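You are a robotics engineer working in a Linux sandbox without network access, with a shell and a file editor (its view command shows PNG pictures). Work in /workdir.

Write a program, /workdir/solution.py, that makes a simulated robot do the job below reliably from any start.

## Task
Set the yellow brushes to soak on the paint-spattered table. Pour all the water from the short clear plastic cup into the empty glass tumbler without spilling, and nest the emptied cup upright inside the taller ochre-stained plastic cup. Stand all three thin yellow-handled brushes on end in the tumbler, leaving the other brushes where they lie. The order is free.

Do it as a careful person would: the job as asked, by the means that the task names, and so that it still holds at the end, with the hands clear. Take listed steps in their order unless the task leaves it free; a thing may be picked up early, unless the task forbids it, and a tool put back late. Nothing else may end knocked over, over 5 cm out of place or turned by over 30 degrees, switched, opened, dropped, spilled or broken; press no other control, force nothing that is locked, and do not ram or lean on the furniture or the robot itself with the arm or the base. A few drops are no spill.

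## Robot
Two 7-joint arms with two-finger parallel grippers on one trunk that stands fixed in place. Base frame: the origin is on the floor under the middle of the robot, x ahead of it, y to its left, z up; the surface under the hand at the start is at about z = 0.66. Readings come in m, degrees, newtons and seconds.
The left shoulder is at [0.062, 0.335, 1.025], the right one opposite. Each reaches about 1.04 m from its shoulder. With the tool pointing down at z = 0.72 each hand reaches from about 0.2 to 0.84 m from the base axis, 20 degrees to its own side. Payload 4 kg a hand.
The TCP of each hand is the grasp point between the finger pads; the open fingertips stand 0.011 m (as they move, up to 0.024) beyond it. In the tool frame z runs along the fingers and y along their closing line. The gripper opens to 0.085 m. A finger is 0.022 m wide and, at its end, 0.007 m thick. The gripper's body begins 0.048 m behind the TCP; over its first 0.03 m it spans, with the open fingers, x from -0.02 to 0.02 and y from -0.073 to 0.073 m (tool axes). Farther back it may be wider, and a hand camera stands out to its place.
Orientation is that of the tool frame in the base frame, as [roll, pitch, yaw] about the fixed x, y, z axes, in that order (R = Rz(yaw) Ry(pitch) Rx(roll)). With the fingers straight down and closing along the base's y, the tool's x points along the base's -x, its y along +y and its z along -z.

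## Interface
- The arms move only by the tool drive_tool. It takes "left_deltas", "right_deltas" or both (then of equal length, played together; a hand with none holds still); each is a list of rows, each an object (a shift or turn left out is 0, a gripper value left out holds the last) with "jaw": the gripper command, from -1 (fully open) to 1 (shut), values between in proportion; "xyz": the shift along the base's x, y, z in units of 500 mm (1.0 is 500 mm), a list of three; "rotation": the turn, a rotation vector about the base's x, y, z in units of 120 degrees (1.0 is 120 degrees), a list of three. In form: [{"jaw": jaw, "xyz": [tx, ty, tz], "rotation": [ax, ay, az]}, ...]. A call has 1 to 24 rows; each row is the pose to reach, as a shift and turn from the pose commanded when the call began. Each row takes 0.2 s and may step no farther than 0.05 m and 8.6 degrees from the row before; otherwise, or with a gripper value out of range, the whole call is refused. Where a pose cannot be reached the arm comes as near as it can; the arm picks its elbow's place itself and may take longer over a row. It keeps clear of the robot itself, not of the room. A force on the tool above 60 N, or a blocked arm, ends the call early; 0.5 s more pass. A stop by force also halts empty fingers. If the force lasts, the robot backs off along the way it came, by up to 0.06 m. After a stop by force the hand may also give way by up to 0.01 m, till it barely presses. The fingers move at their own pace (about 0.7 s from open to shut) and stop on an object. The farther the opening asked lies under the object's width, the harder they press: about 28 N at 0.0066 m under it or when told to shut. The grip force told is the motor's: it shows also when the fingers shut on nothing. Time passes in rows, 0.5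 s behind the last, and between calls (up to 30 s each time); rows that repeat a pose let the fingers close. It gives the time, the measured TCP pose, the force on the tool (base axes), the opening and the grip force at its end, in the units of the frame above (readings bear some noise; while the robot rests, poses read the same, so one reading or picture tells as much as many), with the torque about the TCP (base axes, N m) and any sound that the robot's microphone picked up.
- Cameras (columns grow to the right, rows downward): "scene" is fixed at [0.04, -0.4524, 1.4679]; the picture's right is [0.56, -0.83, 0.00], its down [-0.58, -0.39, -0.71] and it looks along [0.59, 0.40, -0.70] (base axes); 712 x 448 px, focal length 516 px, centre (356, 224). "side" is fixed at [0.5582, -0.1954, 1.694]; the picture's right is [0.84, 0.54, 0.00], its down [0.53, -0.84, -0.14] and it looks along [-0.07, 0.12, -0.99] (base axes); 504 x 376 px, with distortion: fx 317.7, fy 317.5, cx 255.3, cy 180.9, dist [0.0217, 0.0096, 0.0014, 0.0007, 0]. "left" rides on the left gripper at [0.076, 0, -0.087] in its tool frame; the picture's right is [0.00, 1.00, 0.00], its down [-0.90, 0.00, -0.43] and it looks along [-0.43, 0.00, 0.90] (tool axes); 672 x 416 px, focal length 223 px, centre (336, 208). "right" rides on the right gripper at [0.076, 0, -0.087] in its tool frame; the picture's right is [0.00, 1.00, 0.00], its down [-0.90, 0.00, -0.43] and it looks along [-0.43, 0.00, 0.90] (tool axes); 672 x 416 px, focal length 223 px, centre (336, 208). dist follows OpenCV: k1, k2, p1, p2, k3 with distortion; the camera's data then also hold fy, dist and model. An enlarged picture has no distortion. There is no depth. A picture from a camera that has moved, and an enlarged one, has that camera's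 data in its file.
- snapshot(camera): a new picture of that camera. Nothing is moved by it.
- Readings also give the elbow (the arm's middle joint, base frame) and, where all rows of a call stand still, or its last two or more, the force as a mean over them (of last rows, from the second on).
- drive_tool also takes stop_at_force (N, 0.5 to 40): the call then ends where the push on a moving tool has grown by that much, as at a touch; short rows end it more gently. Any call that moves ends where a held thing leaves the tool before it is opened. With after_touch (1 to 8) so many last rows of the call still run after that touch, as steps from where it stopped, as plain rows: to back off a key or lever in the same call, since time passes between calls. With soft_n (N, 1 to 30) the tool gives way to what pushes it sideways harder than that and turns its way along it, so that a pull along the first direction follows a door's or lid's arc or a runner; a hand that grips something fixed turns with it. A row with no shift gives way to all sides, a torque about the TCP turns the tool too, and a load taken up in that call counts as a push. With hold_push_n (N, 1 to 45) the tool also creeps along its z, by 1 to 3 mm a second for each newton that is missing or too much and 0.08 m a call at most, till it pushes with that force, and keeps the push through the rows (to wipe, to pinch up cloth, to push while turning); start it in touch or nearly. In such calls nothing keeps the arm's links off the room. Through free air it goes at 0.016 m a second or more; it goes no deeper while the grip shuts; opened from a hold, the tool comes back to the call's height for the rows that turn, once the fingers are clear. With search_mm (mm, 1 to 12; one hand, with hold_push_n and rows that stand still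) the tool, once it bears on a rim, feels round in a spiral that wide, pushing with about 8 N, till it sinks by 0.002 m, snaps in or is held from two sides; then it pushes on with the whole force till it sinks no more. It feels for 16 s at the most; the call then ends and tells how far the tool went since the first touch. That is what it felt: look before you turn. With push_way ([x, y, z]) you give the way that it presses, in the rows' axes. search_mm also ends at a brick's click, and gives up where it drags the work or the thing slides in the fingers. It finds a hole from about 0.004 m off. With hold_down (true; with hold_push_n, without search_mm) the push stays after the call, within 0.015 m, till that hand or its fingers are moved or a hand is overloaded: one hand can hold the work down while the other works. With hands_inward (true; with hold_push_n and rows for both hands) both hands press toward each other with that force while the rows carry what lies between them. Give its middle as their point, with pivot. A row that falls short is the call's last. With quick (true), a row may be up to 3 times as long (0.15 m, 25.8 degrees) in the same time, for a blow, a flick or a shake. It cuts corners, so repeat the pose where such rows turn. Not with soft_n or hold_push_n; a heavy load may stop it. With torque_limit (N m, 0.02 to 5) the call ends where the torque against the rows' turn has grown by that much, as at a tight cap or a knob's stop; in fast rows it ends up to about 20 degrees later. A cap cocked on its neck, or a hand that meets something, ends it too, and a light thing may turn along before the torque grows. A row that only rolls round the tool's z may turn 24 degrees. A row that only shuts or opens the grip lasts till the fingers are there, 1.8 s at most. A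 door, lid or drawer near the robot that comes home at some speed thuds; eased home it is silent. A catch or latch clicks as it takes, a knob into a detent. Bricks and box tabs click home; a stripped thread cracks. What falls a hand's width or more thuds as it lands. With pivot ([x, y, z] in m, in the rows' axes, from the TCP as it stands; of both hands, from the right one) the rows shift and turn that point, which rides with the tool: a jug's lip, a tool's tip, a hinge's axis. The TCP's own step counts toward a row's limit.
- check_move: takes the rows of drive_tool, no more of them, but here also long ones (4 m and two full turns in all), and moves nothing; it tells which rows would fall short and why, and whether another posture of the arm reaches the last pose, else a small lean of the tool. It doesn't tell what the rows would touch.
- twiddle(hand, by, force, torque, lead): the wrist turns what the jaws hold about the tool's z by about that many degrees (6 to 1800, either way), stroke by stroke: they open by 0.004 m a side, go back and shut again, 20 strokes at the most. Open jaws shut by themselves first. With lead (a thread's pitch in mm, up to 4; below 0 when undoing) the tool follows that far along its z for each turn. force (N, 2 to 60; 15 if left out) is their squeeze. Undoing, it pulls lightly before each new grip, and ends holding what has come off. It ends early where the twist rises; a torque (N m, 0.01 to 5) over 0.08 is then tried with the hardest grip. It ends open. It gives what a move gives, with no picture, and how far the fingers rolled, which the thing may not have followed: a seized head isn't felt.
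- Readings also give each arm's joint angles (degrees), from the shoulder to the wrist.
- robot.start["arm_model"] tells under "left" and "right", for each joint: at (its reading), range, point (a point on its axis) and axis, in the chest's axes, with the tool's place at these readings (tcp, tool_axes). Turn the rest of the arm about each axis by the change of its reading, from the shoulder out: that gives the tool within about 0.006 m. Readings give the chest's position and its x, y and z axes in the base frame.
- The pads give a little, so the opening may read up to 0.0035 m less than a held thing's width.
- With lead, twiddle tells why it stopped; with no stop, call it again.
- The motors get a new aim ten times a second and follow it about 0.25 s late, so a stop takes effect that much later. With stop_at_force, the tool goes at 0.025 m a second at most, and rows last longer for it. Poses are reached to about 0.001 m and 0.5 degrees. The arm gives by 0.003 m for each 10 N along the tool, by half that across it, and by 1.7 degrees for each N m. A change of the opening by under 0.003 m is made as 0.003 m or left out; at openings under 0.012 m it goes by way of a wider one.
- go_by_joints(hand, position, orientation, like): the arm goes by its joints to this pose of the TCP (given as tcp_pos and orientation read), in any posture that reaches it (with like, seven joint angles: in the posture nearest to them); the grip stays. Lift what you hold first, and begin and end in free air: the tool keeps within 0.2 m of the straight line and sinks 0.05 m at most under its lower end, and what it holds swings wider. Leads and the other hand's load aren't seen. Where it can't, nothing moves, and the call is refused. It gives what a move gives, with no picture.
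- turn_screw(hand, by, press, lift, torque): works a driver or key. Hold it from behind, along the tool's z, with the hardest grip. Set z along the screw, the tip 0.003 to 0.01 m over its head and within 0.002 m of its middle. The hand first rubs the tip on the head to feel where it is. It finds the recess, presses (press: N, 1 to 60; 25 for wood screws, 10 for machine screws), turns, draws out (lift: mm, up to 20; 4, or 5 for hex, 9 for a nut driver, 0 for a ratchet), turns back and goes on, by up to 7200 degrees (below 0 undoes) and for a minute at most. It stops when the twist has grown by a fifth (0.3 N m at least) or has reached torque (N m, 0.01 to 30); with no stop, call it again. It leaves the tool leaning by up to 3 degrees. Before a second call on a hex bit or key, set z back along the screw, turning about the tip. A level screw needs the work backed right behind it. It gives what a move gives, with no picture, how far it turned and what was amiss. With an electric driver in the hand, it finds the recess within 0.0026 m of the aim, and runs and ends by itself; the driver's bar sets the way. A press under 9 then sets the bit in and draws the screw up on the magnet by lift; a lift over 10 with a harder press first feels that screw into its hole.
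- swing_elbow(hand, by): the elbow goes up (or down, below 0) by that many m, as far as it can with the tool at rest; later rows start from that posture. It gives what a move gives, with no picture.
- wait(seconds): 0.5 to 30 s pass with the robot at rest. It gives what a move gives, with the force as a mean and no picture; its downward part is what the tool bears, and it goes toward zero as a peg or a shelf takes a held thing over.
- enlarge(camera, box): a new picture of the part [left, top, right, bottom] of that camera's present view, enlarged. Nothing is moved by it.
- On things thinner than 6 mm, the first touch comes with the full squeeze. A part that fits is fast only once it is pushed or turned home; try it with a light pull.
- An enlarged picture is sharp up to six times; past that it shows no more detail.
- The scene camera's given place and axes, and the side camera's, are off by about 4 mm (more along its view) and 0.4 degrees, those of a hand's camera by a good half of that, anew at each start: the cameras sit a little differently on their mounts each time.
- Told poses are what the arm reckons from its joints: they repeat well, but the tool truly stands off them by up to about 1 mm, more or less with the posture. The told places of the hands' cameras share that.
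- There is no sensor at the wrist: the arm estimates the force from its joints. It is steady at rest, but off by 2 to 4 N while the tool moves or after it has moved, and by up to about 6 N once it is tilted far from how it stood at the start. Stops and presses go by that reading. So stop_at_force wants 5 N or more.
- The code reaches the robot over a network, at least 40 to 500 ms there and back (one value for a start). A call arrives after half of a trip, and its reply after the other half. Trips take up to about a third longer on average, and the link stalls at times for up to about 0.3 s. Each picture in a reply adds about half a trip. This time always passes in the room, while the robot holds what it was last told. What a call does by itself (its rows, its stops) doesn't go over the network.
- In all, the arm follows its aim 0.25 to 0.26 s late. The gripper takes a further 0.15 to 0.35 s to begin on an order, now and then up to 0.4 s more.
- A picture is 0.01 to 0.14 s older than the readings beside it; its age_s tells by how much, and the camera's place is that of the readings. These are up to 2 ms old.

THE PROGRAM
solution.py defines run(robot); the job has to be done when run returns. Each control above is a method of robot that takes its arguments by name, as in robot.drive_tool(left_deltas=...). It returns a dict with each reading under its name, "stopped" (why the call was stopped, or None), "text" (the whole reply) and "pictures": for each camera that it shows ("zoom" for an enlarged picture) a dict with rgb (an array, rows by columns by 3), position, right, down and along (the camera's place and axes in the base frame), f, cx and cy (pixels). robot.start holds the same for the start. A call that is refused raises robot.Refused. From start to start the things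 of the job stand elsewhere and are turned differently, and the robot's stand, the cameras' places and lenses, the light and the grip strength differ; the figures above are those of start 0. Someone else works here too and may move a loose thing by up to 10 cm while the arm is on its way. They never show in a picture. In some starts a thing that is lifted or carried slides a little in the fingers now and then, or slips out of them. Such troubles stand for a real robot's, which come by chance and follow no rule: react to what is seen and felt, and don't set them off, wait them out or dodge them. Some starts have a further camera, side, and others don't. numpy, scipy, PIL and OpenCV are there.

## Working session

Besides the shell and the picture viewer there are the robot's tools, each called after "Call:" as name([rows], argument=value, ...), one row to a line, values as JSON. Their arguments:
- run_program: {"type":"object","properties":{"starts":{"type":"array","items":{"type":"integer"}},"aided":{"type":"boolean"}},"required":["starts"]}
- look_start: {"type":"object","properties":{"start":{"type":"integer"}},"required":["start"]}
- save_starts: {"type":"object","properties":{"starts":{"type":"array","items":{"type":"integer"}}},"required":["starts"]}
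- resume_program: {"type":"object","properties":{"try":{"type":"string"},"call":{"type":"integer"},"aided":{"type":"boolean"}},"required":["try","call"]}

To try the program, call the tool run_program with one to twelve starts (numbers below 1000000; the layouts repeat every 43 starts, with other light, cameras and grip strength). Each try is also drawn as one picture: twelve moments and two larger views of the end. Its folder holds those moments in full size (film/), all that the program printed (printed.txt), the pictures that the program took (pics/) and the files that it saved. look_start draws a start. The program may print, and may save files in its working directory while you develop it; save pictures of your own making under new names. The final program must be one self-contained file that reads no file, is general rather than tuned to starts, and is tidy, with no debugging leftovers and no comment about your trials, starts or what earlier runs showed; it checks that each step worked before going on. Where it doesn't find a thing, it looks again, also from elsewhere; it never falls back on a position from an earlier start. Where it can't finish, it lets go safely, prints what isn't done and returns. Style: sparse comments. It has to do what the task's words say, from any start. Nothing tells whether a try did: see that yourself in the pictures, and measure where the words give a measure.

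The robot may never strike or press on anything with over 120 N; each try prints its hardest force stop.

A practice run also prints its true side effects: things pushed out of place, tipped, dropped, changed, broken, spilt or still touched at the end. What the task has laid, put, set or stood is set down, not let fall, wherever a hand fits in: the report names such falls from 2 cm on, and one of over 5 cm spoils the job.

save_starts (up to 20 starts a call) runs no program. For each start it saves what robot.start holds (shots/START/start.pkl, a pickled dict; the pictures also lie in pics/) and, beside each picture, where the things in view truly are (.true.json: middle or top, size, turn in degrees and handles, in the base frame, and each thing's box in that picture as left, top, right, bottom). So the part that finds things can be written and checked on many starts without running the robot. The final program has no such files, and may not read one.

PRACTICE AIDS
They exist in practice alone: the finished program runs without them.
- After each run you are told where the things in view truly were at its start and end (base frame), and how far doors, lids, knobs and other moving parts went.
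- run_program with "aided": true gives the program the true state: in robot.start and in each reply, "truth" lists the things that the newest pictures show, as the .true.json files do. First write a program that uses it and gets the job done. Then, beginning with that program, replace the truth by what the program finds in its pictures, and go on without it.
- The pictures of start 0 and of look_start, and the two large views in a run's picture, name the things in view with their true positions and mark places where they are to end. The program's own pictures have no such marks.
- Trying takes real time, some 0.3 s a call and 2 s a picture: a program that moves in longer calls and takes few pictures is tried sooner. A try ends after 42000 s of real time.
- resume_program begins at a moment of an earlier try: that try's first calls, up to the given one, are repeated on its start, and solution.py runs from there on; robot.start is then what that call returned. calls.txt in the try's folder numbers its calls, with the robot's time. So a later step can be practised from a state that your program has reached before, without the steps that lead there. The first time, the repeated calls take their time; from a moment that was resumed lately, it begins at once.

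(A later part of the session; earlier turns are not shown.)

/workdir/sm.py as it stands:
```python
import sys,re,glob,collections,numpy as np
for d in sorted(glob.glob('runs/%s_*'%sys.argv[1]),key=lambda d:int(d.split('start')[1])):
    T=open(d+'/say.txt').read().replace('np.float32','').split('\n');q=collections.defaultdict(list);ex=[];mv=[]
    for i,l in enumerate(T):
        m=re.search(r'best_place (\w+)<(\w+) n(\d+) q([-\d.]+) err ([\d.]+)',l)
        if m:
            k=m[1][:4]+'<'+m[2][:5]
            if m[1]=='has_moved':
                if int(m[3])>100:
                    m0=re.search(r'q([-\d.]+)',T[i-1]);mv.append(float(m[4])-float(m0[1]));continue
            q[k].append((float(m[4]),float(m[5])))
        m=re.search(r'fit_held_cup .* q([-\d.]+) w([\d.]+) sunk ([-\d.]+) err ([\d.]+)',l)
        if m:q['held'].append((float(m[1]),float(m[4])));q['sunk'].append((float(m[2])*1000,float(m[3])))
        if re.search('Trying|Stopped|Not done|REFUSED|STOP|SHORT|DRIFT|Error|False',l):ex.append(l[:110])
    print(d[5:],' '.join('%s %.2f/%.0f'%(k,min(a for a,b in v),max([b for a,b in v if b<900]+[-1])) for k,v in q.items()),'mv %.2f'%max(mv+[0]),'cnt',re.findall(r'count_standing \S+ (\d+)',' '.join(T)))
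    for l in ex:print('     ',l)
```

Call:
run_program(starts=[140,141,143,145,147,149,151,153,155,157,159,161], aided=true)

```text
start 140: the program ran to its end; ended at 368 s after 250 calls; force stops 0; side effects: none; picture: runs/039_start140/film.png
truly, at the start (base frame, m): plastic water cup middle [0.596, -0.196, 0.699], turned -144.0 degrees; brush glass middle [0.559, -0.106, 0.71], turned -135.0 degrees; ochre-stained cup middle [0.675, -0.385, 0.796], turned -135.0 degrees; fine brush middle [0.343, -0.175, 0.663], turned -129.0 degrees; fine brush middle [0.407, -0.209, 0.663], turned -135.0 degrees; fine brush middle [0.448, -0.231, 0.663], turned -122.0 degrees; waterfall panel middle [0.536, -0.557, 1.274], turned -135.0 degrees; grape slat middle [0.699, 0.163, 0.98], turned -45.0 degrees; pale lily slat middle [0.636, 0.225, 0.981], turned -45.0 degrees; square-headed lily slat middle [0.576, 0.285, 0.982], turned -45.0 degrees; coppered lily slat middle [0.518, 0.343, 0.979], turned -45.0 degrees; oval painted panel middle [0.798, -0.294, 1.15], turned -135.0 degrees; round painted panel middle [0.434, -0.669, 0.82], turned -135.0 degrees
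truly, at the end (base frame, m): plastic water cup middle [0.676, -0.388, 0.809], turned -174.0 degrees; brush glass middle [0.559, -0.106, 0.71], turned -135.0 degrees; ochre-stained cup middle [0.675, -0.389, 0.796], turned -128.0 degrees; fine brush middle [0.601, -0.111, 0.782], turned 169.0 degrees; fine brush middle [0.571, -0.084, 0.755], turned -140.0 degrees; fine brush middle [0.561, -0.092, 0.746], turned -116.0 degrees; oval painted panel middle [0.798, -0.294, 1.15], turned -135.0 degrees; fine brush middle [0.709, -0.252, 0.849], turned 32.0 degrees; picture card middle [0.747, -0.226, 0.845], turned -135.0 degrees; square-headed lily slat middle [0.576, 0.285, 0.982], turned -45.0 degrees; fine brush middle [0.801, -0.271, 0.849], turned 44.0 degrees; pale lily slat middle [0.636, 0.225, 0.981], turned -45.0 degrees; wicker basket middle [0.745, -0.234, 0.792], turned -133.0 degrees; coppered lily slat middle [0.518, 0.343, 0.979], turned -45.0 degrees; grape slat middle [0.699, 0.163, 0.98], turned -45.0 degrees; dark blue pot lid middle [0.692, -0.292, 0.736], turned -137.0 degrees
Done: pouring the water
Done: nesting the cup
Done: standing the brushes

start 141: the program ran to its end; ended at 368 s after 246 calls; force stops 0; side effects: none; picture: runs/039_start141/film.png
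truly, at the start (base frame, m): plastic water cup middle [0.622, -0.127, 0.699], turned -135.0 degrees; brush glass middle [0.559, -0.035, 0.71], turned -135.0 degrees; ochre-stained cup middle [0.675, -0.315, 0.796], turned -135.0 degrees; fine brush middle [0.368, -0.085, 0.663], turned -135.0 degrees; fine brush middle [0.407, -0.117, 0.663], turned -135.0 degrees; fine brush middle [0.467, -0.192, 0.663], turned 173.0 degrees; waterfall panel middle [0.536, -0.487, 1.274], turned -135.0 degrees; red ochre pot lid middle [0.554, -0.36, 0.736], turned -134.0 degrees; oval painted panel middle [0.798, -0.223, 1.15], turned -135.0 degrees; dark green pot lid middle [0.512, -0.402, 0.736], turned -137.0 degrees; fine brush middle [0.709, -0.181, 0.849], turned 32.0 degrees; fine brush middle [0.591, -0.347, 0.742], turned 50.0 degrees; violet pot lid middle [0.596, -0.318, 0.736], turned -136.0 degrees; fine brush middle [0.601, -0.399, 0.742], turned 51.0 degrees; crimson pot lid middle [0.596, -0.402, 0.736], turned -135.0 degrees; burnt umber pot lid middle [0.554, -0.444, 0.736], turned -134.0 degrees
truly, at the end (base frame, m): plastic water cup middle [0.675, -0.314, 0.8], turned -165.0 degrees; brush glass middle [0.559, -0.035, 0.71], turned -135.0 degrees; ochre-stained cup middle [0.675, -0.314, 0.796], turned -135.0 degrees; fine brush middle [0.573, 0.004, 0.782], turned -106.0 degrees; fine brush middle [0.584, -0.039, 0.755], turned -169.0 degrees; fine brush middle [0.573, -0.038, 0.745], turned 178.0 degrees; fine brush middle [0.709, -0.181, 0.849], turned 32.0 degrees; pale lily slat middle [0.636, 0.296, 0.981], turned -45.0 degrees; square-headed lily slat middle [0.576, 0.356, 0.982], turned -45.0 degrees; picture card middle [0.747, -0.155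, 0.845], turned -135.0 degrees; grape slat middle [0.699, 0.233, 0.98], turned -45.0 degrees; oval painted panel middle [0.798, -0.223, 1.15], turned -135.0 degrees; coppered lily slat middle [0.518, 0.413, 0.979], turned -45.0 degrees; green earth pot lid middle [0.638, -0.275, 0.736], turned -133.0 degrees; wicker basket middle [0.745, -0.163, 0.792], turned -133.0 degrees; violet pot lid middle [0.596, -0.318, 0.736], turned -136.0 degrees
Done: pouring the water
Done: nesting the cup
Done: standing the brushes

start 143: the program ran to its end; ended at 354 s after 250 calls; force stops 0; side effects: none; picture: runs/039_start143/film.png
truly, at the start (base frame, m): plastic water cup middle [0.622, -0.127, 0.699], turned -135.0 degrees; brush glass middle [0.569, -0.043, 0.71], turned -20.0 degrees; ochre-stained cup middle [0.675, -0.315, 0.796], turned -135.0 degrees; fine brush middle [0.367, -0.06, 0.663], turned 33.0 degrees; fine brush middle [0.377, -0.134, 0.663], turned -137.0 degrees; fine brush middle [0.454, -0.141, 0.663], turned 32.0 degrees; waterfall panel middle [0.536, -0.487, 1.274], turned -135.0 degrees; pale lily slat middle [0.636, 0.296, 0.981], turned -45.0 degrees; square-headed lily slat middle [0.576, 0.356, 0.982], turned -45.0 degrees; grape slat middle [0.699, 0.233, 0.98], turned -45.0 degrees; coppered lily slat middle [0.518, 0.413, 0.979], turned -45.0 degrees; dark green pot lid middle [0.512, -0.402, 0.736], turned -137.0 degrees; red ochre pot lid middle [0.554, -0.36, 0.736], turned -134.0 degrees; water lily slat middle [0.462, 0.469, 0.979], turned -45.0 degrees; fine brush middle [0.591, -0.347, 0.742], turned 50.0 degrees; violet pot lid middle [0.596, -0.318, 0.736], turned -136.0 degrees
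truly, at the end (base frame, m): plastic water cup middle [0.675, -0.314, 0.807], turned -173.0 degrees; brush glass middle [0.569, -0.043, 0.71], turned -20.0 degrees; ochre-stained cup middle [0.675, -0.315, 0.796], turned -135.0 degrees; fine brush middle [0.601, -0.071, 0.782], turned 145.0 degrees; fine brush middle [0.584, -0.024, 0.754], turned -122.0 degrees; fine brush middle [0.576, -0.046, 0.749], turned 176.0 degrees; grape slat middle [0.699, 0.233, 0.98], turned -45.0 degrees; square-headed lily slat middle [0.576, 0.356, 0.982], turned -45.0 degrees; pale lily slat middle [0.636, 0.296, 0.981], turned -45.0 degrees; fine brush middle [0.709, -0.181, 0.849], turned 32.0 degrees; oval painted panel middle [0.798, -0.223, 1.15], turned -135.0 degrees; coppered lily slat middle [0.518, 0.413, 0.979], turned -45.0 degrees; picture card middle [0.747, -0.155, 0.845], turned -135.0 degrees; water lily slat middle [0.462, 0.469, 0.979], turned -45.0 degrees; wicker basket middle [0.745, -0.163, 0.792], turned -133.0 degrees; fine brush middle [0.801, -0.2, 0.849], turned 44.0 degrees
Done: pouring the water
Done: nesting the cup
Done: standing the brushes

start 145: the program ran to its end; ended at 361 s after 242 calls; force stops 0; side effects: none; picture: runs/039_start145/film.png
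truly, at the start (base frame, m): plastic water cup middle [0.627, -0.095, 0.699], turned 55.0 degrees; brush glass middle [0.559, -0.035, 0.71], turned -135.0 degrees; ochre-stained cup middle [0.675, -0.315, 0.796], turned -135.0 degrees; fine brush middle [0.363, -0.079, 0.663], turned 30.0 degrees; fine brush middle [0.391, -0.153, 0.663], turned 36.0 degrees; fine brush middle [0.475, -0.153, 0.663], turned 55.0 degrees; waterfall panel middle [0.536, -0.487, 1.274], turned -135.0 degrees; oval painted panel middle [0.798, -0.223, 1.15], turned -135.0 degrees; square-headed lily slat middle [0.576, 0.356, 0.982], turned -45.0 degrees; pale lily slat middle [0.636, 0.296, 0.981], turned -45.0 degrees; dark green pot lid middle [0.512, -0.402, 0.736], turned -137.0 degrees; red ochre pot lid middle [0.554, -0.36, 0.736], turned -134.0 degrees; fine brush middle [0.591, -0.347, 0.742], turned 50.0 degrees; coppered lily slat middle [0.518, 0.413, 0.979], turned -45.0 degrees; round painted panel middle [0.434, -0.598, 0.82], turned -135.0 degrees; grape slat middle [0.699, 0.233, 0.98], turned -45.0 degrees
truly, at the end (base frame, m): plastic water cup middle [0.675, -0.314, 0.8], turned 14.0 degrees; brush glass middle [0.559, -0.035, 0.71], turned -135.0 degrees; ochre-stained cup middle [0.675, -0.314, 0.796], turned -136.0 degrees; fine brush middle [0.573, 0.005, 0.782], turned -105.0 degrees; fine brush middle [0.583, -0.04, 0.754], turned -173.0 degrees; fine brush middle [0.567, -0.052, 0.744], turned 138.0 degrees; grape slat middle [0.699, 0.233, 0.98], turned -45.0 degrees; square-headed lily slat middle [0.576, 0.356, 0.982], turned -45.0 degrees; fine brush middle [0.709, -0.181, 0.849], turned 32.0 degrees; pale lily slat middle [0.636, 0.296, 0.981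], turned -45.0 degrees; oval painted panel middle [0.798, -0.223, 1.15], turned -135.0 degrees; picture card middle [0.747, -0.155, 0.845], turned -135.0 degrees; coppered lily slat middle [0.518, 0.413, 0.979], turned -45.0 degrees; water lily slat middle [0.462, 0.469, 0.979], turned -45.0 degrees; wicker basket middle [0.745, -0.163, 0.792], turned -133.0 degrees; fine brush middle [0.801, -0.2, 0.849], turned 44.0 degrees
Done: pouring the water
Done: nesting the cup
Done: standing the brushes

start 147: the program ran to its end; ended at 489 s after 261 calls; force stops 0; side effects: none; picture: runs/039_start147/film.png
truly, at the start (base frame, m): plastic water cup middle [0.646, -0.088, 0.699], turned 133.0 degrees; brush glass middle [0.529, -0.035, 0.71], turned -180.0 degrees; ochre-stained cup middle [0.675, -0.315, 0.796], turned -135.0 degrees; fine brush middle [0.376, -0.041, 0.663], turned 53.0 degrees; fine brush middle [0.407, -0.138, 0.663], turned -135.0 degrees; fine brush middle [0.499, -0.197, 0.663], turned 4.0 degrees; waterfall panel middle [0.536, -0.487, 1.274], turned -135.0 degrees; grape slat middle [0.699, 0.233, 0.98], turned -45.0 degrees; pale lily slat middle [0.636, 0.296, 0.981], turned -45.0 degrees; square-headed lily slat middle [0.576, 0.356, 0.982], turned -45.0 degrees; oval painted panel middle [0.798, -0.223, 1.15], turned -135.0 degrees; coppered lily slat middle [0.518, 0.413, 0.979], turned -45.0 degrees; fine brush middle [0.709, -0.181, 0.849], turned 32.0 degrees; red ochre pot lid middle [0.554, -0.36, 0.736], turned -134.0 degrees; dark green pot lid middle [0.512, -0.402, 0.736], turned -137.0 degrees; violet pot lid middle [0.596, -0.318, 0.736], turned -136.0 degrees
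truly, at the end (base frame, m): plastic water cup middle [0.675, -0.314, 0.8], turned 103.0 degrees; brush glass middle [0.529, -0.035, 0.71], turned -180.0 degrees; ochre-stained cup middle [0.675, -0.314, 0.796], turned -137.0 degrees; fine brush middle [0.572, -0.035, 0.782], turned 178.0 degrees; fine brush middle [0.544, -0.025, 0.757], turned -147.0 degrees; fine brush middle [0.526, -0.057, 0.746], turned 120.0 degrees; grape slat middle [0.699, 0.233, 0.98], turned -45.0 degrees; square-headed lily slat middle [0.576, 0.356, 0.982], turned -45.0 degrees; coppered lily slat middle [0.518, 0.413, 0.979], turned -45.0 degrees; fine brush middle [0.709, -0.181, 0.849], turned 32.0 degrees; pale lily slat middle [0.636, 0.296, 0.981], turned -45.0 degrees; water lily slat middle [0.462, 0.469, 0.979], turned -45.0 degrees; oval painted panel middle [0.798, -0.223, 1.15], turned -135.0 degrees; picture card middle [0.747, -0.156, 0.845], turned -135.0 degrees; laurel slat middle [0.407, 0.524, 0.976], turned -45.0 degrees; wicker basket middle [0.745, -0.163, 0.792], turned -133.0 degrees
Trying again: a brush isn't where it was
Done: pouring the water
Done: nesting the cup
Done: standing the brushes

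start 149: the program ran to its end; ended at 844 s after 481 calls; force stops 0; side effects: ochre cup tipped; water cup tipped; ochre cup was pushed out of place; picture: runs/039_start149/film.png
truly, at the start (base frame, m): plastic water cup middle [0.614, -0.104, 0.699], turned -154.0 degrees; brush glass middle [0.536, -0.025, 0.71], turned -7.0 degrees; ochre-stained cup middle [0.675, -0.315, 0.796], turned -135.0 degrees; fine brush middle [0.368, -0.085, 0.663], turned -135.0 degrees; fine brush middle [0.407, -0.148, 0.663], turned -146.0 degrees; fine brush middle [0.455, -0.165, 0.663], turned -142.0 degrees; grape slat middle [0.699, 0.233, 0.98], turned -45.0 degrees; waterfall panel middle [0.536, -0.487, 1.274], turned -135.0 degrees; pale lily slat middle [0.636, 0.296, 0.981], turned -45.0 degrees; square-headed lily slat middle [0.576, 0.356, 0.982], turned -45.0 degrees; fine brush middle [0.709, -0.181, 0.849], turned 32.0 degrees; picture card middle [0.747, -0.156, 0.845], turned -135.0 degrees; oval painted panel middle [0.798, -0.223, 1.15], turned -135.0 degrees; coppered lily slat middle [0.518, 0.413, 0.979], turned -45.0 degrees; paint rag middle [0.558, 0.086, 0.678], its own corners [[0.489, 0.134, 0.658], [0.566, 0.02, 0.662], [0.615, 0.035, 0.664], [0.547, 0.151, 0.661]], 35% lying open; rinsing mug middle [0.66, 0.08, 0.696], turned 90.0 degrees
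truly, at the end (base frame, m): plastic water cup middle [0.641, -0.32, 0.772], turned 140.0 degrees; brush glass middle [0.536, -0.025, 0.71], turned -7.0 degrees; ochre-stained cup middle [0.654, -0.305, 0.771], turned -148.0 degrees; fine brush middle [0.578, -0.031, 0.782], turned 171.0 degrees; fine brush middle [0.561, -0.02, 0.755], turned 168.0 degrees; fine brush middle [0.542, -0.012, 0.746], turned -145.0 degrees; coppered lily slat middle [0.518, 0.413, 0.979], turned -45.0 degrees; water lily slat middle [0.462, 0.469, 0.979], turned -45.0 degrees; square-headed lily slat middle [0.576, 0.356, 0.982], turned -45.0 degrees; laurel slat middle [0.407, 0.524, 0.976], turned -45.0 degrees; pale lily slat middle [0.636, 0.296, 0.981], turned -45.0 degrees; grape slat middle [0.699, 0.233, 0.98], turned -45.0 degrees; silvered olive slat middle [0.352, 0.579, 0.975], turned -45.0 degrees; fine brush middle [0.718, -0.172, 0.849], turned 35.0 degrees; oval painted panel middle [0.798, -0.223, 1.15], turned -135.0 degrees; picture card middle [0.755, -0.144, 0.845], turned -131.0 degrees
Trying again: the arm fell short
Trying again: the arm fell short
Trying again: the cup isn't in the ochre cup
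Trying again: the cup wasn't found
Trying again: the cup wasn't found
Stopped: the cup wasn't found
Trying again: a brush isn't where it was
Trying again: stopped in row 6 (right hand): the held thing left the tool; the commanded pose is now the measured one
Trying again: stopped in row 7 (right hand): the held thing left the tool; the commanded pose is now the measured one
Done: pouring the water
Not done: nesting the cup
Done: standing the brushes

start 151: the program ran to its end; ended at 411 s after 242 calls; force stops 0; side effects: none; picture: runs/039_start151/film.png
truly, at the start (base frame, m): plastic water cup middle [0.593, -0.257, 0.699], turned 129.0 degrees; brush glass middle [0.508, -0.161, 0.71], turned 114.0 degrees; ochre-stained cup middle [0.675, -0.456, 0.796], turned -135.0 degrees; fine brush middle [0.391, -0.169, 0.663], turned 40.0 degrees; fine brush middle [0.368, -0.252, 0.663], turned 48.0 degrees; fine brush middle [0.447, -0.308, 0.663], turned -126.0 degrees; waterfall panel middle [0.536, -0.628, 1.274], turned -135.0 degrees; pale lily slat middle [0.636, 0.154, 0.981], turned -45.0 degrees; square-headed lily slat middle [0.576, 0.215, 0.982], turned -45.0 degrees; grape slat middle [0.699, 0.092, 0.98], turned -45.0 degrees; coppered lily slat middle [0.518, 0.272, 0.979], turned -45.0 degrees; dark green pot lid middle [0.512, -0.543, 0.736], turned -137.0 degrees; round painted panel middle [0.434, -0.74, 0.82], turned -135.0 degrees; red ochre pot lid middle [0.554, -0.501, 0.736], turned -134.0 degrees; oval painted panel middle [0.798, -0.365, 1.15], turned -135.0 degrees; fine brush middle [0.591, -0.489, 0.742], turned 50.0 degrees
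truly, at the end (base frame, m): plastic water cup middle [0.676, -0.449, 0.8], turned 76.0 degrees; brush glass middle [0.508, -0.161, 0.71], turned 114.0 degrees; ochre-stained cup middle [0.676, -0.449, 0.796], turned -134.0 degrees; fine brush middle [0.518, -0.12, 0.785], turned -103.0 degrees; fine brush middle [0.531, -0.155, 0.754], turned -153.0 degrees; fine brush middle [0.487, -0.159, 0.745], turned -43.0 degrees; fine brush middle [0.709, -0.323, 0.849], turned 32.0 degrees; picture card middle [0.747, -0.297, 0.845], turned -135.0 degrees; oval painted panel middle [0.798, -0.365, 1.15], turned -135.0 degrees; square-headed lily slat middle [0.576, 0.215, 0.982], turned -45.0 degrees; pale lily slat middle [0.636, 0.154, 0.981], turned -45.0 degrees; coppered lily slat middle [0.518, 0.272, 0.979], turned -45.0 degrees; green earth pot lid middle [0.638, -0.417, 0.736], turned -133.0 degrees; grape slat middle [0.699, 0.092, 0.98], turned -45.0 degrees; wicker basket middle [0.745, -0.304, 0.792], turned -133.0 degrees; fine brush middle [0.801, -0.342, 0.849], turned 44.0 degrees
Done: pouring the water
Done: nesting the cup
Done: standing the brushes

start 153: the program ran to its end; ended at 469 s after 270 calls; force stops 0; side effects: none; picture: runs/039_start153/film.png
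truly, at the start (base frame, m): plastic water cup middle [0.587, -0.163, 0.699], turned -135.0 degrees; brush glass middle [0.523, -0.071, 0.71], turned -135.0 degrees; ochre-stained cup middle [0.64, -0.35, 0.796], turned -135.0 degrees; fine brush middle [0.341, -0.133, 0.663], turned 53.0 degrees; fine brush middle [0.404, -0.187, 0.663], turned 41.0 degrees; fine brush middle [0.453, -0.234, 0.663], turned -119.0 degrees; waterfall panel middle [0.5, -0.522, 1.274], turned -135.0 degrees; grape slat middle [0.663, 0.198, 0.98], turned -45.0 degrees; pale lily slat middle [0.601, 0.261, 0.981], turned -45.0 degrees; square-headed lily slat middle [0.541, 0.321, 0.982], turned -45.0 degrees; oval painted panel middle [0.763, -0.259, 1.15], turned -135.0 degrees; coppered lily slat middle [0.483, 0.378, 0.979], turned -45.0 degrees; round painted panel middle [0.399, -0.634, 0.82], turned -135.0 degrees; dark green pot lid middle [0.476, -0.437, 0.736], turned -137.0 degrees
truly, at the end (base frame, m): plastic water cup middle [0.64, -0.35, 0.8], turned -165.0 degrees; brush glass middle [0.523, -0.071, 0.71], turned -135.0 degrees; ochre-stained cup middle [0.64, -0.35, 0.796], turned -135.0 degrees; fine brush middle [0.565, -0.077, 0.782], turned 167.0 degrees; fine brush middle [0.54, -0.061, 0.756], turned -155.0 degrees; fine brush middle [0.512, -0.089, 0.745], turned 95.0 degrees; grape slat middle [0.663, 0.198, 0.98], turned -45.0 degrees; fine brush middle [0.674, -0.217, 0.849], turned 32.0 degrees; pale lily slat middle [0.601, 0.261, 0.981], turned -45.0 degrees; oval painted panel middle [0.763, -0.259, 1.15], turned -135.0 degrees; picture card middle [0.711, -0.191, 0.845], turned -135.0 degrees; square-headed lily slat middle [0.541, 0.321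, 0.982], turned -45.0 degrees; coppered lily slat middle [0.483, 0.378, 0.979], turned -45.0 degrees; wicker basket middle [0.71, -0.198, 0.792], turned -133.0 degrees; fine brush middle [0.766, -0.235, 0.849], turned 44.0 degrees; paint rag middle [0.523, 0.051, 0.678], its own corners [[0.453, 0.099, 0.658], [0.531, -0.016, 0.662], [0.58, 0.0, 0.664], [0.511, 0.116, 0.661]], 35% lying open
Trying again: a brush isn't where it was
Done: pouring the water
Done: nesting the cup
Done: standing the brushes

start 155: the program ran to its end; ended at 414 s after 261 calls; force stops 0; side effects: none; picture: runs/039_start155/film.png
truly, at the start (base frame, m): plastic water cup middle [0.693, -0.198, 0.699], turned -135.0 degrees; brush glass middle [0.651, -0.102, 0.71], turned -168.0 degrees; ochre-stained cup middle [0.746, -0.385, 0.796], turned -135.0 degrees; fine brush middle [0.436, -0.182, 0.663], turned -140.0 degrees; fine brush middle [0.555, -0.228, 0.663], turned -138.0 degrees; fine brush middle [0.542, -0.301, 0.663], turned -142.0 degrees; waterfall panel middle [0.606, -0.558, 1.274], turned -135.0 degrees; pale lily slat middle [0.707, 0.225, 0.981], turned -45.0 degrees; grape slat middle [0.769, 0.163, 0.98], turned -45.0 degrees; square-headed lily slat middle [0.647, 0.285, 0.982], turned -45.0 degrees; coppered lily slat middle [0.589, 0.343, 0.979], turned -45.0 degrees; dark green pot lid middle [0.582, -0.473, 0.736], turned -137.0 degrees; round painted panel middle [0.505, -0.669, 0.82], turned -135.0 degrees; red ochre pot lid middle [0.625, -0.43, 0.736], turned -134.0 degrees; water lily slat middle [0.533, 0.398, 0.979], turned -45.0 degrees; burnt umber pot lid middle [0.625, -0.515, 0.736], turned -134.0 degrees
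truly, at the end (base frame, m): plastic water cup middle [0.746, -0.386, 0.8], turned -135.0 degrees; brush glass middle [0.651, -0.102, 0.71], turned -168.0 degrees; ochre-stained cup middle [0.746, -0.386, 0.796], turned -135.0 degrees; fine brush middle [0.692, -0.094, 0.782], turned -174.0 degrees; fine brush middle [0.666, -0.091, 0.757], turned -143.0 degrees; fine brush middle [0.653, -0.097, 0.749], turned -116.0 degrees; oval painted panel middle [0.869, -0.294, 1.15], turned -135.0 degrees; fine brush middle [0.78, -0.252, 0.849], turned 32.0 degrees; picture card middle [0.817, -0.226, 0.845], turned -135.0 degrees; square-headed lily slat middle [0.647, 0.285, 0.982], turned -45.0 degrees; coppered lily slat middle [0.589, 0.343, 0.979], turned -45.0 degrees; pale lily slat middle [0.707, 0.225, 0.981], turned -45.0 degrees; fine brush middle [0.872, -0.271, 0.849], turned 44.0 degrees; wicker basket middle [0.816, -0.234, 0.792], turned -133.0 degrees; water lily slat middle [0.533, 0.398, 0.979], turned -45.0 degrees; grape slat middle [0.769, 0.163, 0.98], turned -45.0 degrees
Trying again: a brush isn't where it was
Done: pouring the water
Done: nesting the cup
Done: standing the brushes

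start 157: the program ran to its end; ended at 509 s after 355 calls; force stops 0; side effects: none; picture: runs/039_start157/film.png
truly, at the start (base frame, m): plastic water cup middle [0.63, 0.25, 0.699], turned -90.0 degrees; brush glass middle [0.498, 0.234, 0.71], turned 152.0 degrees; ochre-stained cup middle [0.8, 0.155, 0.796], turned -90.0 degrees; fine brush middle [0.42, 0.1, 0.663], turned -90.0 degrees; fine brush middle [0.479, 0.068, 0.663], turned -107.0 degrees; fine brush middle [0.597, 0.104, 0.663], turned -109.0 degrees; pale lily slat middle [0.341, 0.559, 0.981], turned 0.0 degrees; grape slat middle [0.429, 0.559, 0.98], turned 0.0 degrees; square-headed lily slat middle [0.256, 0.559, 0.982], turned 0.0 degrees; coppered lily slat middle [0.174, 0.559, 0.979], turned 0.0 degrees; oval painted panel middle [0.822, 0.306, 1.15], turned -90.0 degrees; water lily slat middle [0.095, 0.559, 0.979], turned 0.0 degrees
truly, at the end (base frame, m): plastic water cup middle [0.8, 0.155, 0.807], turned -111.0 degrees; brush glass middle [0.498, 0.234, 0.71], turned 152.0 degrees; ochre-stained cup middle [0.8, 0.155, 0.796], turned -90.0 degrees; fine brush middle [0.524, 0.268, 0.782], turned -121.0 degrees; fine brush middle [0.523, 0.231, 0.754], turned -172.0 degrees; fine brush middle [0.493, 0.237, 0.75], turned -81.0 degrees; fine brush middle [0.73, 0.273, 0.849], turned 77.0 degrees; oval painted panel middle [0.822, 0.306, 1.15], turned -90.0 degrees; grape slat middle [0.429, 0.559, 0.98], turned 0.0 degrees; picture card middle [0.738, 0.318, 0.845], turned -90.0 degrees; pale lily slat middle [0.341, 0.559, 0.981], turned 0.0 degrees; fine brush middle [0.808, 0.325, 0.849], turned 89.0 degrees; wicker basket middle [0.742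, 0.312, 0.792], turned -88.0 degrees; waterfall panel middle [0.823, -0.066, 1.274], turned -90.0 degrees; square-headed lily slat middle [0.256, 0.559, 0.982], turned 0.0 degrees; dark blue pot lid middle [0.746, 0.233, 0.736], turned -92.0 degrees
Trying again: a brush isn't where it was
Trying again: no way for the arm
Done: pouring the water
Done: nesting the cup
Done: standing the brushes

start 159: the program ran to its end; ended at 449 s after 241 calls; force stops 0; side effects: none; picture: runs/039_start159/film.png
truly, at the start (base frame, m): plastic water cup middle [0.658, -0.233, 0.699], turned -135.0 degrees; brush glass middle [0.555, -0.117, 0.71], turned 130.0 degrees; ochre-stained cup middle [0.711, -0.421, 0.796], turned -135.0 degrees; fine brush middle [0.403, -0.191, 0.663], turned -135.0 degrees; fine brush middle [0.439, -0.214, 0.663], turned -123.0 degrees; fine brush middle [0.532, -0.289, 0.663], turned 13.0 degrees; pale lily slat middle [0.672, 0.19, 0.981], turned -45.0 degrees; grape slat middle [0.734, 0.127, 0.98], turned -45.0 degrees; square-headed lily slat middle [0.612, 0.25, 0.982], turned -45.0 degrees; waterfall panel middle [0.571, -0.593, 1.274], turned -135.0 degrees; coppered lily slat middle [0.554, 0.307, 0.979], turned -45.0 degrees; water lily slat middle [0.498, 0.363, 0.979], turned -45.0 degrees; oval painted panel middle [0.834, -0.329, 1.15], turned -135.0 degrees; paint rag middle [0.593, -0.02, 0.678], its own corners [[0.524, 0.028, 0.658], [0.601, -0.086, 0.662], [0.651, -0.071, 0.664], [0.582, 0.045, 0.661]], 35% lying open; fine brush middle [0.744, -0.287, 0.849], turned 32.0 degrees; picture card middle [0.782, -0.262, 0.845], turned -135.0 degrees
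truly, at the end (base frame, m): plastic water cup middle [0.711, -0.421, 0.8], turned -164.0 degrees; brush glass middle [0.555, -0.117, 0.71], turned 131.0 degrees; ochre-stained cup middle [0.711, -0.421, 0.796], turned -134.0 degrees; fine brush middle [0.598, -0.115, 0.782], turned -177.0 degrees; fine brush middle [0.571, -0.123, 0.757], turned 157.0 degrees; fine brush middle [0.558, -0.113, 0.75], turned -144.0 degrees; square-headed lily slat middle [0.612, 0.25, 0.982], turned -45.0 degrees; oval painted panel middle [0.834, -0.329, 1.15], turned -135.0 degrees; fine brush middle [0.744, -0.287, 0.849], turned 32.0 degrees; coppered lily slat middle [0.554, 0.307, 0.979], turned -45.0 degrees; grape slat middle [0.734, 0.127, 0.98], turned -45.0 degrees; pale lily slat middle [0.672, 0.19, 0.981], turned -45.0 degrees; picture card middle [0.782, -0.262, 0.845], turned -135.0 degrees; water lily slat middle [0.498, 0.363, 0.979], turned -45.0 degrees; fine brush middle [0.837, -0.306, 0.849], turned 44.0 degrees; wicker basket middle [0.781, -0.269, 0.792], turned -133.0 degrees
Done: pouring the water
Done: nesting the cup
Done: standing the brushes

start 161: the program ran to its end; ended at 429 s after 269 calls; force stops 0; side effects: none; picture: runs/039_start161/film.png
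truly, at the start (base frame, m): plastic water cup middle [0.569, 0.255, 0.699], turned 97.0 degrees; brush glass middle [0.476, 0.259, 0.71], turned 85.0 degrees; ochre-stained cup middle [0.8, 0.155, 0.796], turned -90.0 degrees; fine brush middle [0.42, 0.1, 0.663], turned -90.0 degrees; fine brush middle [0.485, 0.09, 0.663], turned -90.0 degrees; fine brush middle [0.523, 0.069, 0.663], turned -98.0 degrees; grape slat middle [0.429, 0.559, 0.98], turned 0.0 degrees; pale lily slat middle [0.341, 0.559, 0.981], turned 0.0 degrees; square-headed lily slat middle [0.256, 0.559, 0.982], turned 0.0 degrees; coppered lily slat middle [0.174, 0.559, 0.979], turned 0.0 degrees; water lily slat middle [0.095, 0.559, 0.979], turned 0.0 degrees; oval painted panel middle [0.822, 0.306, 1.15], turned -90.0 degrees; gilded lily slat middle [0.83, 0.528, 1.182], turned -90.0 degrees; laurel slat middle [0.018, 0.558, 0.976], turned 0.0 degrees
truly, at the end (base frame, m): plastic water cup middle [0.8, 0.155, 0.8], turned 60.0 degrees; brush glass middle [0.476, 0.259, 0.71], turned 85.0 degrees; ochre-stained cup middle [0.8, 0.155, 0.796], turned -90.0 degrees; fine brush middle [0.498, 0.296, 0.782], turned -120.0 degrees; fine brush middle [0.492, 0.266, 0.757], turned -150.0 degrees; fine brush middle [0.456, 0.268, 0.746], turned -63.0 degrees; oval painted panel middle [0.822, 0.306, 1.15], turned -90.0 degrees; fine brush middle [0.73, 0.273, 0.849], turned 77.0 degrees; grape slat middle [0.429, 0.559, 0.98], turned 0.0 degrees; picture card middle [0.738, 0.318, 0.845], turned -90.0 degrees; pale lily slat middle [0.341, 0.559, 0.981], turned 0.0 degrees; fine brush middle [0.808, 0.325, 0.849], turned 89.0 degrees; wicker basket middle [0.742, 0.312, 0.792],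 turned -88.0 degrees; waterfall panel middle [0.823, -0.066, 1.274], turned -90.0 degrees; square-headed lily slat middle [0.256, 0.559, 0.982], turned 0.0 degrees; dark blue pot lid middle [0.746, 0.233, 0.736], turned -92.0 degrees
Done: pouring the water
Done: nesting the cup
Done: standing the brushes
```

```bash
cd /workdir && python sm.py 039 | grep -v "REFUSED go_by" | cut -c1-200 | grep -v "confirm\|isn't where"; sed -n 18,110p runs/039_start149/say.txt | cut -c1-170
```

```text
039_start140 loca<prepa 0.54/2 loca<pick_ 0.55/1 pick<empty 0.53/1 has_<pick_ 1.22/2 held 0.37/6 sunk 6.90/1 has_<bring 1.11/2 has_<nest 0.47/2 sees<empty 0.65/4 has_<surve 0.83/2 has_<stand 0.85/2 mv
039_start141 loca<prepa 0.60/2 loca<pick_ 0.60/2 pick<empty 0.55/0 has_<pick_ 1.21/1 held 0.42/3 sunk 8.00/0 has_<bring 1.13/2 has_<nest 0.47/2 sees<empty 0.65/3 has_<surve 0.86/2 has_<stand 0.86/2 mv
039_start143 loca<prepa 0.59/1 loca<pick_ 0.59/0 pick<empty 0.55/0 has_<pick_ 1.26/1 held 0.37/3 sunk 6.10/3 has_<bring 1.18/1 has_<nest 0.53/1 sees<empty 0.62/2 has_<surve 0.84/1 has_<stand 0.87/2 mv
      276 SHORT ['stand_brush'] [-0.2  0.6 -3. ] [0.2 0.1 0.1] [  59.   66.   -1.   87.   80.   81. -152.]
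039_start145 loca<prepa 0.46/1 loca<pick_ 0.44/1 pick<empty 0.37/2 has_<pick_ 1.14/0 held 0.37/4 sunk 8.20/-1 has_<bring 1.12/0 has_<nest 0.44/5 sees<empty 0.63/5 has_<surve 0.82/1 has_<stand 0.84/1 m
      32 DRIFT 0.001000000000000112
039_start147 loca<prepa 0.59/2 loca<pick_ 0.58/0 pick<empty 0.56/1 has_<pick_ 1.05/0 held 0.37/3 sunk 8.40/1 has_<bring 0.97/0 has_<nest 0.57/1 sees<empty 0.65/4 has_<surve 0.75/5 has_<stand 0.82/5 mv
039_start149 loca<prepa 0.55/3 loca<pick_ 0.16/153 pick<empty 0.47/2 has_<pick_ 0.81/3 held 0.32/10 sunk 5.90/14 has_<bring 1.07/3 has_<nest 0.03/26 sees<empty 0.13/46 has_<surve 0.81/4 has_<stand 0.8
      200 Trying again: the arm fell short
      298 Trying again: the arm fell short
      415 Trying again: the cup isn't in the ochre cup
      442 Trying again: the cup wasn't found
      504 Trying again: the cup wasn't found
      538 Stopped: the cup wasn't found
      670 STOP drive_tool stopped in row 6 (right hand): the held thing left the tool; the commanded pose is now the
      677 Trying again: stopped in row 6 (right hand): the held thing left the tool; the commanded pose is now the m
      709 STOP drive_tool stopped in row 7 (right hand): the held thing left the tool; the commanded pose is now the
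      717 Trying again: stopped in row 7 (right hand): the held thing left the tool; the commanded pose is now the m
      844 Not done: nesting the cup
039_start151 loca<prepa 0.55/2 loca<pick_ 0.55/1 pick<empty 0.52/1 has_<pick_ 1.27/1 held 0.39/4 sunk 8.00/2 has_<bring 1.23/1 has_<nest 0.55/2 sees<empty 0.62/3 has_<surve 0.98/1 has_<stand 1.02/2 mv
039_start153 loca<prepa 0.47/1 loca<pick_ 0.47/0 pick<empty 0.52/2 has_<pick_ 1.23/1 held 0.42/3 sunk 8.60/2 has_<bring 1.17/1 has_<nest 0.52/1 sees<empty 0.64/3 has_<surve 0.87/4 has_<stand 0.36/6 mv
039_start155 loca<prepa 0.51/2 loca<pick_ 0.51/2 pick<empty 0.53/1 has_<pick_ 1.17/1 held 0.33/2 sunk 8.70/-0 has_<bring 1.05/1 has_<nest 0.52/4 sees<empty 0.63/3 has_<surve 0.78/6 has_<stand 0.82/6 m
      32 DRIFT 0.0004999999999999449
039_start157 loca<prepa 0.57/3 loca<pick_ 0.54/1 pick<empty 0.57/1 has_<pick_ 0.66/3 held 0.38/3 sunk 8.40/0 has_<bring 0.84/3 has_<nest 0.58/1 sees<empty 0.65/2 has_<surve 0.68/3 has_<stand 0.27/6 mv
      417 Trying again: no way for the arm
039_start159 loca<prepa 0.60/1 loca<pick_ 0.60/0 pick<empty 0.56/0 has_<pick_ 1.21/1 held 0.41/2 sunk 8.80/2 has_<bring 1.24/1 has_<nest 0.48/2 sees<empty 0.64/3 has_<surve 0.91/3 has_<stand 0.90/4 mv
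039_start161 loca<prepa 0.58/2 loca<pick_ 0.58/2 pick<empty 0.53/1 has_<pick_ 0.55/3 held 0.36/3 sunk 8.40/2 has_<bring 1.12/2 has_<nest 0.56/2 sees<empty 0.63/3 has_<surve 0.94/4 has_<stand 0.38/4 mv
81 best_place has_moved<pick_cup n10486 q1.15 err 2.7
85 fit_held_cup check_cup<pick_cup q0.42 w0.0083 sunk -0.7 err 2.9
87 fit_held_cup check_cup<pick_cup q0.41 w0.0083 sunk -0.6 err 2.5
90 fit_held_cup check_cup<pick_cup q0.42 w0.0083 sunk -1.1 err 2.4
103 fit_held_cup check_cup<bring_cup_over q0.47 w0.0083 sunk -0.4 err 1.0
103 best_place has_moved<bring_cup_over n25 q1.07 err 3.2
103 best_place has_moved<bring_cup_over n12321 q1.07 err 3.2
107 fit_held_cup check_cup<pour q0.45 w0.0083 sunk -1.3 err 1.7
110 fit_held_cup check_cup<pour q0.37 w0.0083 sunk -0.5 err 1.4
113 fit_held_cup check_cup<pour q0.44 w0.0083 sunk -1.2 err 0.9
116 fit_held_cup check_cup<pour q0.43 w0.0083 sunk -1.6 err 2.3
120 fit_held_cup check_cup<pour q0.41 w0.0083 sunk -1.3 err 2.2
123 fit_held_cup check_cup<pour q0.42 w0.0083 sunk -0.7 err 1.0
127 fit_held_cup check_cup<pour q0.38 w0.0083 sunk 0.9 err 2.7
129 fit_held_cup check_cup<pour q0.39 w0.0083 sunk -0.6 err 0.5
145 fit_held_cup check_cup<nest q0.44 w0.0076 sunk 0.6 err 2.1
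145 REFUSED go_by_joints it found no way there; nothing moved
158 begin right ['nest'] 14 cost -1.79 (min -1.92) [28, 32, -20, 120, 86, 66, 29] 2.4s
158 fit_held_cup check_cup<nest q0.36 w0.0069 sunk 0.3 err 3.7
158 best_place has_moved<nest n25 q0.54 err 1.8
158 best_place has_moved<nest n12321 q0.54 err 1.8
162 fit_held_cup check_cup<nest q0.32 w0.0059 sunk 12.2 err 9.9
164 fit_held_cup check_cup<nest q0.34 w0.0059 sunk 13.7 err 5.4
182 begin right ['retrace'] 1 cost 0.00 (min 0.00) [14, 35, -6, 113, 102, -8, 86] 0.9s
200 Trying again: the arm fell short
211 begin right ['viewpoints'] 12 cost 0.00 (min 0.00) [37, 18, 7, 109, 37, 44, -88] 0.4s
211 best_place sees_nested<empty_and_nest n6875 q0.20 err 12.4
215 begin right ['viewpoints'] 12 cost 0.00 (min 0.00) [33, 18, 8, 114, 38, 31, -126] 0.1s
215 best_place sees_nested<empty_and_nest n6875 q0.21 err 42.8
222 begin right ['viewpoints'] 12 cost 0.00 (min 0.00) [34, 22, 6, 103, 37, 52, -15] 0.1s
222 best_place sees_nested<empty_and_nest n6875 q0.21 err 21.9
233 begin right ['viewpoints'] 10 cost 0.00 (min 0.00) [-42, 24, -65, 127, 40, 10, 135] 0.1s
233 best_place locate<pick_cup n19979 q0.50 err 1.7
246 begin right ['pick_cup'] 396 cost -0.81 (min -1.01) [51, 44, 22, 109, 48, 16, 67] 1.8s
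246 best_place pick_cup<empty_and_nest n25 q0.58 err 1.7
246 best_place has_moved<pick_cup n25 q0.81 err 2.7
246 best_place has_moved<pick_cup n11116 q0.81 err 2.7
249 best_place pick_cup<empty_and_nest n25 q0.47 err 2.0
249 best_place has_moved<pick_cup n25 q0.85 err 2.9
249 best_place has_moved<pick_cup n11116 q0.85 err 2.9
253 fit_held_cup check_cup<pick_cup q0.44 w0.0083 sunk -0.4 err 0.9
255 fit_held_cup check_cup<pick_cup q0.43 w0.0083 sunk -0.7 err 1.7
258 fit_held_cup check_cup<pick_cup q0.47 w0.0083 sunk -0.9 err 2.3
258 fit_held_cup check_cup<nest q0.45 w0.0083 sunk -1.6 err 2.1
269 begin right ['nest'] 17 cost -1.95 (min -1.95) [61, 43, 21, 104, 56, 62, 22] 2.0s
269 fit_held_cup check_cup<nest q0.45 w0.0079 sunk 0.5 err 1.9
269 best_place has_moved<nest n25 q0.10 err 26.3
269 best_place has_moved<nest n12321 q0.18 err 89.4
274 fit_held_cup check_cup<nest q0.43 w0.0079 sunk -0.6 err 2.9
288 begin right ['retrace'] 1 cost 0.00 (min 0.00) [47, 39, 18, 103, 39, 24, 80] 0.9s
298 Trying again: the arm fell short
311 begin right ['viewpoints'] 12 cost 0.00 (min 0.00) [54, 20, 35, 114, 20, 26, -109] 0.5s
311 best_place sees_nested<empty_and_nest n6875 q0.28 err 1.9
319 begin right ['viewpoints'] 12 cost 0.00 (min 0.00) [52, 24, 32, 104, 24, 47, -4] 0.1s
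319 best_place sees_nested<empty_and_nest n6875 q0.21 err 9.3
326 begin right ['viewpoints'] 12 cost 0.00 (min 0.00) [53, 25, 28, 100, 23, 47, -106] 0.1s
326 best_place sees_nested<empty_and_nest n6875 q0.22 err 41.3
339 begin right ['viewpoints'] 12 cost 0.00 (min 0.00) [77, 25, 25, 107, 35, 43, 86] 0.1s
339 best_place locate<pick_cup n19979 q0.48 err 1.2
347 begin right ['pick_cup'] 304 cost -0.71 (min -0.82) [55, 45, 28, 109, 35, 13, 78] 1.5s
347 best_place pick_cup<empty_and_nest n25 q0.57 err 0.8
347 best_place has_moved<pick_cup n25 q0.81 err 2.9
347 best_place has_moved<pick_cup n11015 q0.81 err 2.9
350 best_place pick_cup<empty_and_nest n25 q0.50 err 1.2
350 best_place has_moved<pick_cup n25 q0.83 err 2.9
350 best_place has_moved<pick_cup n11015 q0.83 err 2.9
354 fit_held_cup check_cup<pick_cup q0.43 w0.0083 sunk -1.9 err 2.1
356 fit_held_cup check_cup<pick_cup q0.43 w0.0083 sunk -1.7 err 2.1
359 fit_held_cup check_cup<pick_cup q0.45 w0.0083 sunk -1.1 err 2.0
359 fit_held_cup check_cup<nest q0.46 w0.0083 sunk -1.1 err 1.5
372 begin right ['nest'] 17 cost -1.95 (min -1.95) [58, 43, 17, 103, 58, 64, 21] 3.1s
372 fit_held_cup check_cup<nest q0.44 w0.0083 sunk -1.7 err 2.3
372 best_place has_moved<nest n25 q0.03 err 24.7
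372 best_place has_moved<nest n12321 q0.19 err 98.5
376 fit_held_cup check_cup<nest q0.40 w0.0079 sunk -1.2 err 4.0
379 fit_held_cup check_cup<nest q0.39 w0.0076 sunk -0.9 err 3.3
399 begin right ['viewpoints'] 12 cost 0.00 (min 0.00) [26, 21, 1, 104, 33, 38, -148] 0.2s
399 best_place sees_nested<empty_and_nest n6875 q0.16 err 21.1
408 begin right ['viewpoints'] 12 cost 0.00 (min 0.00) [29, 22, 0, 103, 40, 53, -17] 0.1s
408 best_place sees_nested<empty_and_nest n6875 q0.15 err 28.5
415 begin right ['viewpoints'] 12 cost 0.00 (min 0.00) [33, 24, -1, 99, 37, 53, -118] 0.1s
415 best_place sees_nested<empty_and_nest n6875 q0.14 err 42.5
415 Trying again: the cup isn't in the ochre cup
420 begin right ['viewpoints'] 12 cost 0.00 (min 0.00) [34, 26, -1, 103, 44, 56, -57] 0.1s
420 best_place sees_nested<empty_and_nest n6875 q0.15 err 29.2
424 begin right ['viewpoints'] 12 cost 0.00 (min 0.00) [35, 24, 2, 99, 36, 52, -117] 0.1s
424 best_place sees_nested<empty_and_nest n6875 q0.16 err 42.9
427 begin right ['viewpoints'] 12 cost 0.00 (min 0.00) [28, 21, 5, 104, 31, 37, -146] 0.1s
427 best_place sees_nested<empty_and_nest n6875 q0.16 err 38.3
433 begin right ['viewpoints'] 7 cost 0.00 (min 0.00) [9, 20, 3, 107, -39, 42, -98] 0.1s
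433 best_place locate<pick_cup n19979 q0.16 err 114.3
436 begin right ['viewpoints'] 10 cost 0.00 (min 0.00) [11, 11, 2, 129, -68, 20, -120] 0.1s
436 best_place locate<pick_cup n19979 q0.21 err 152.4
```

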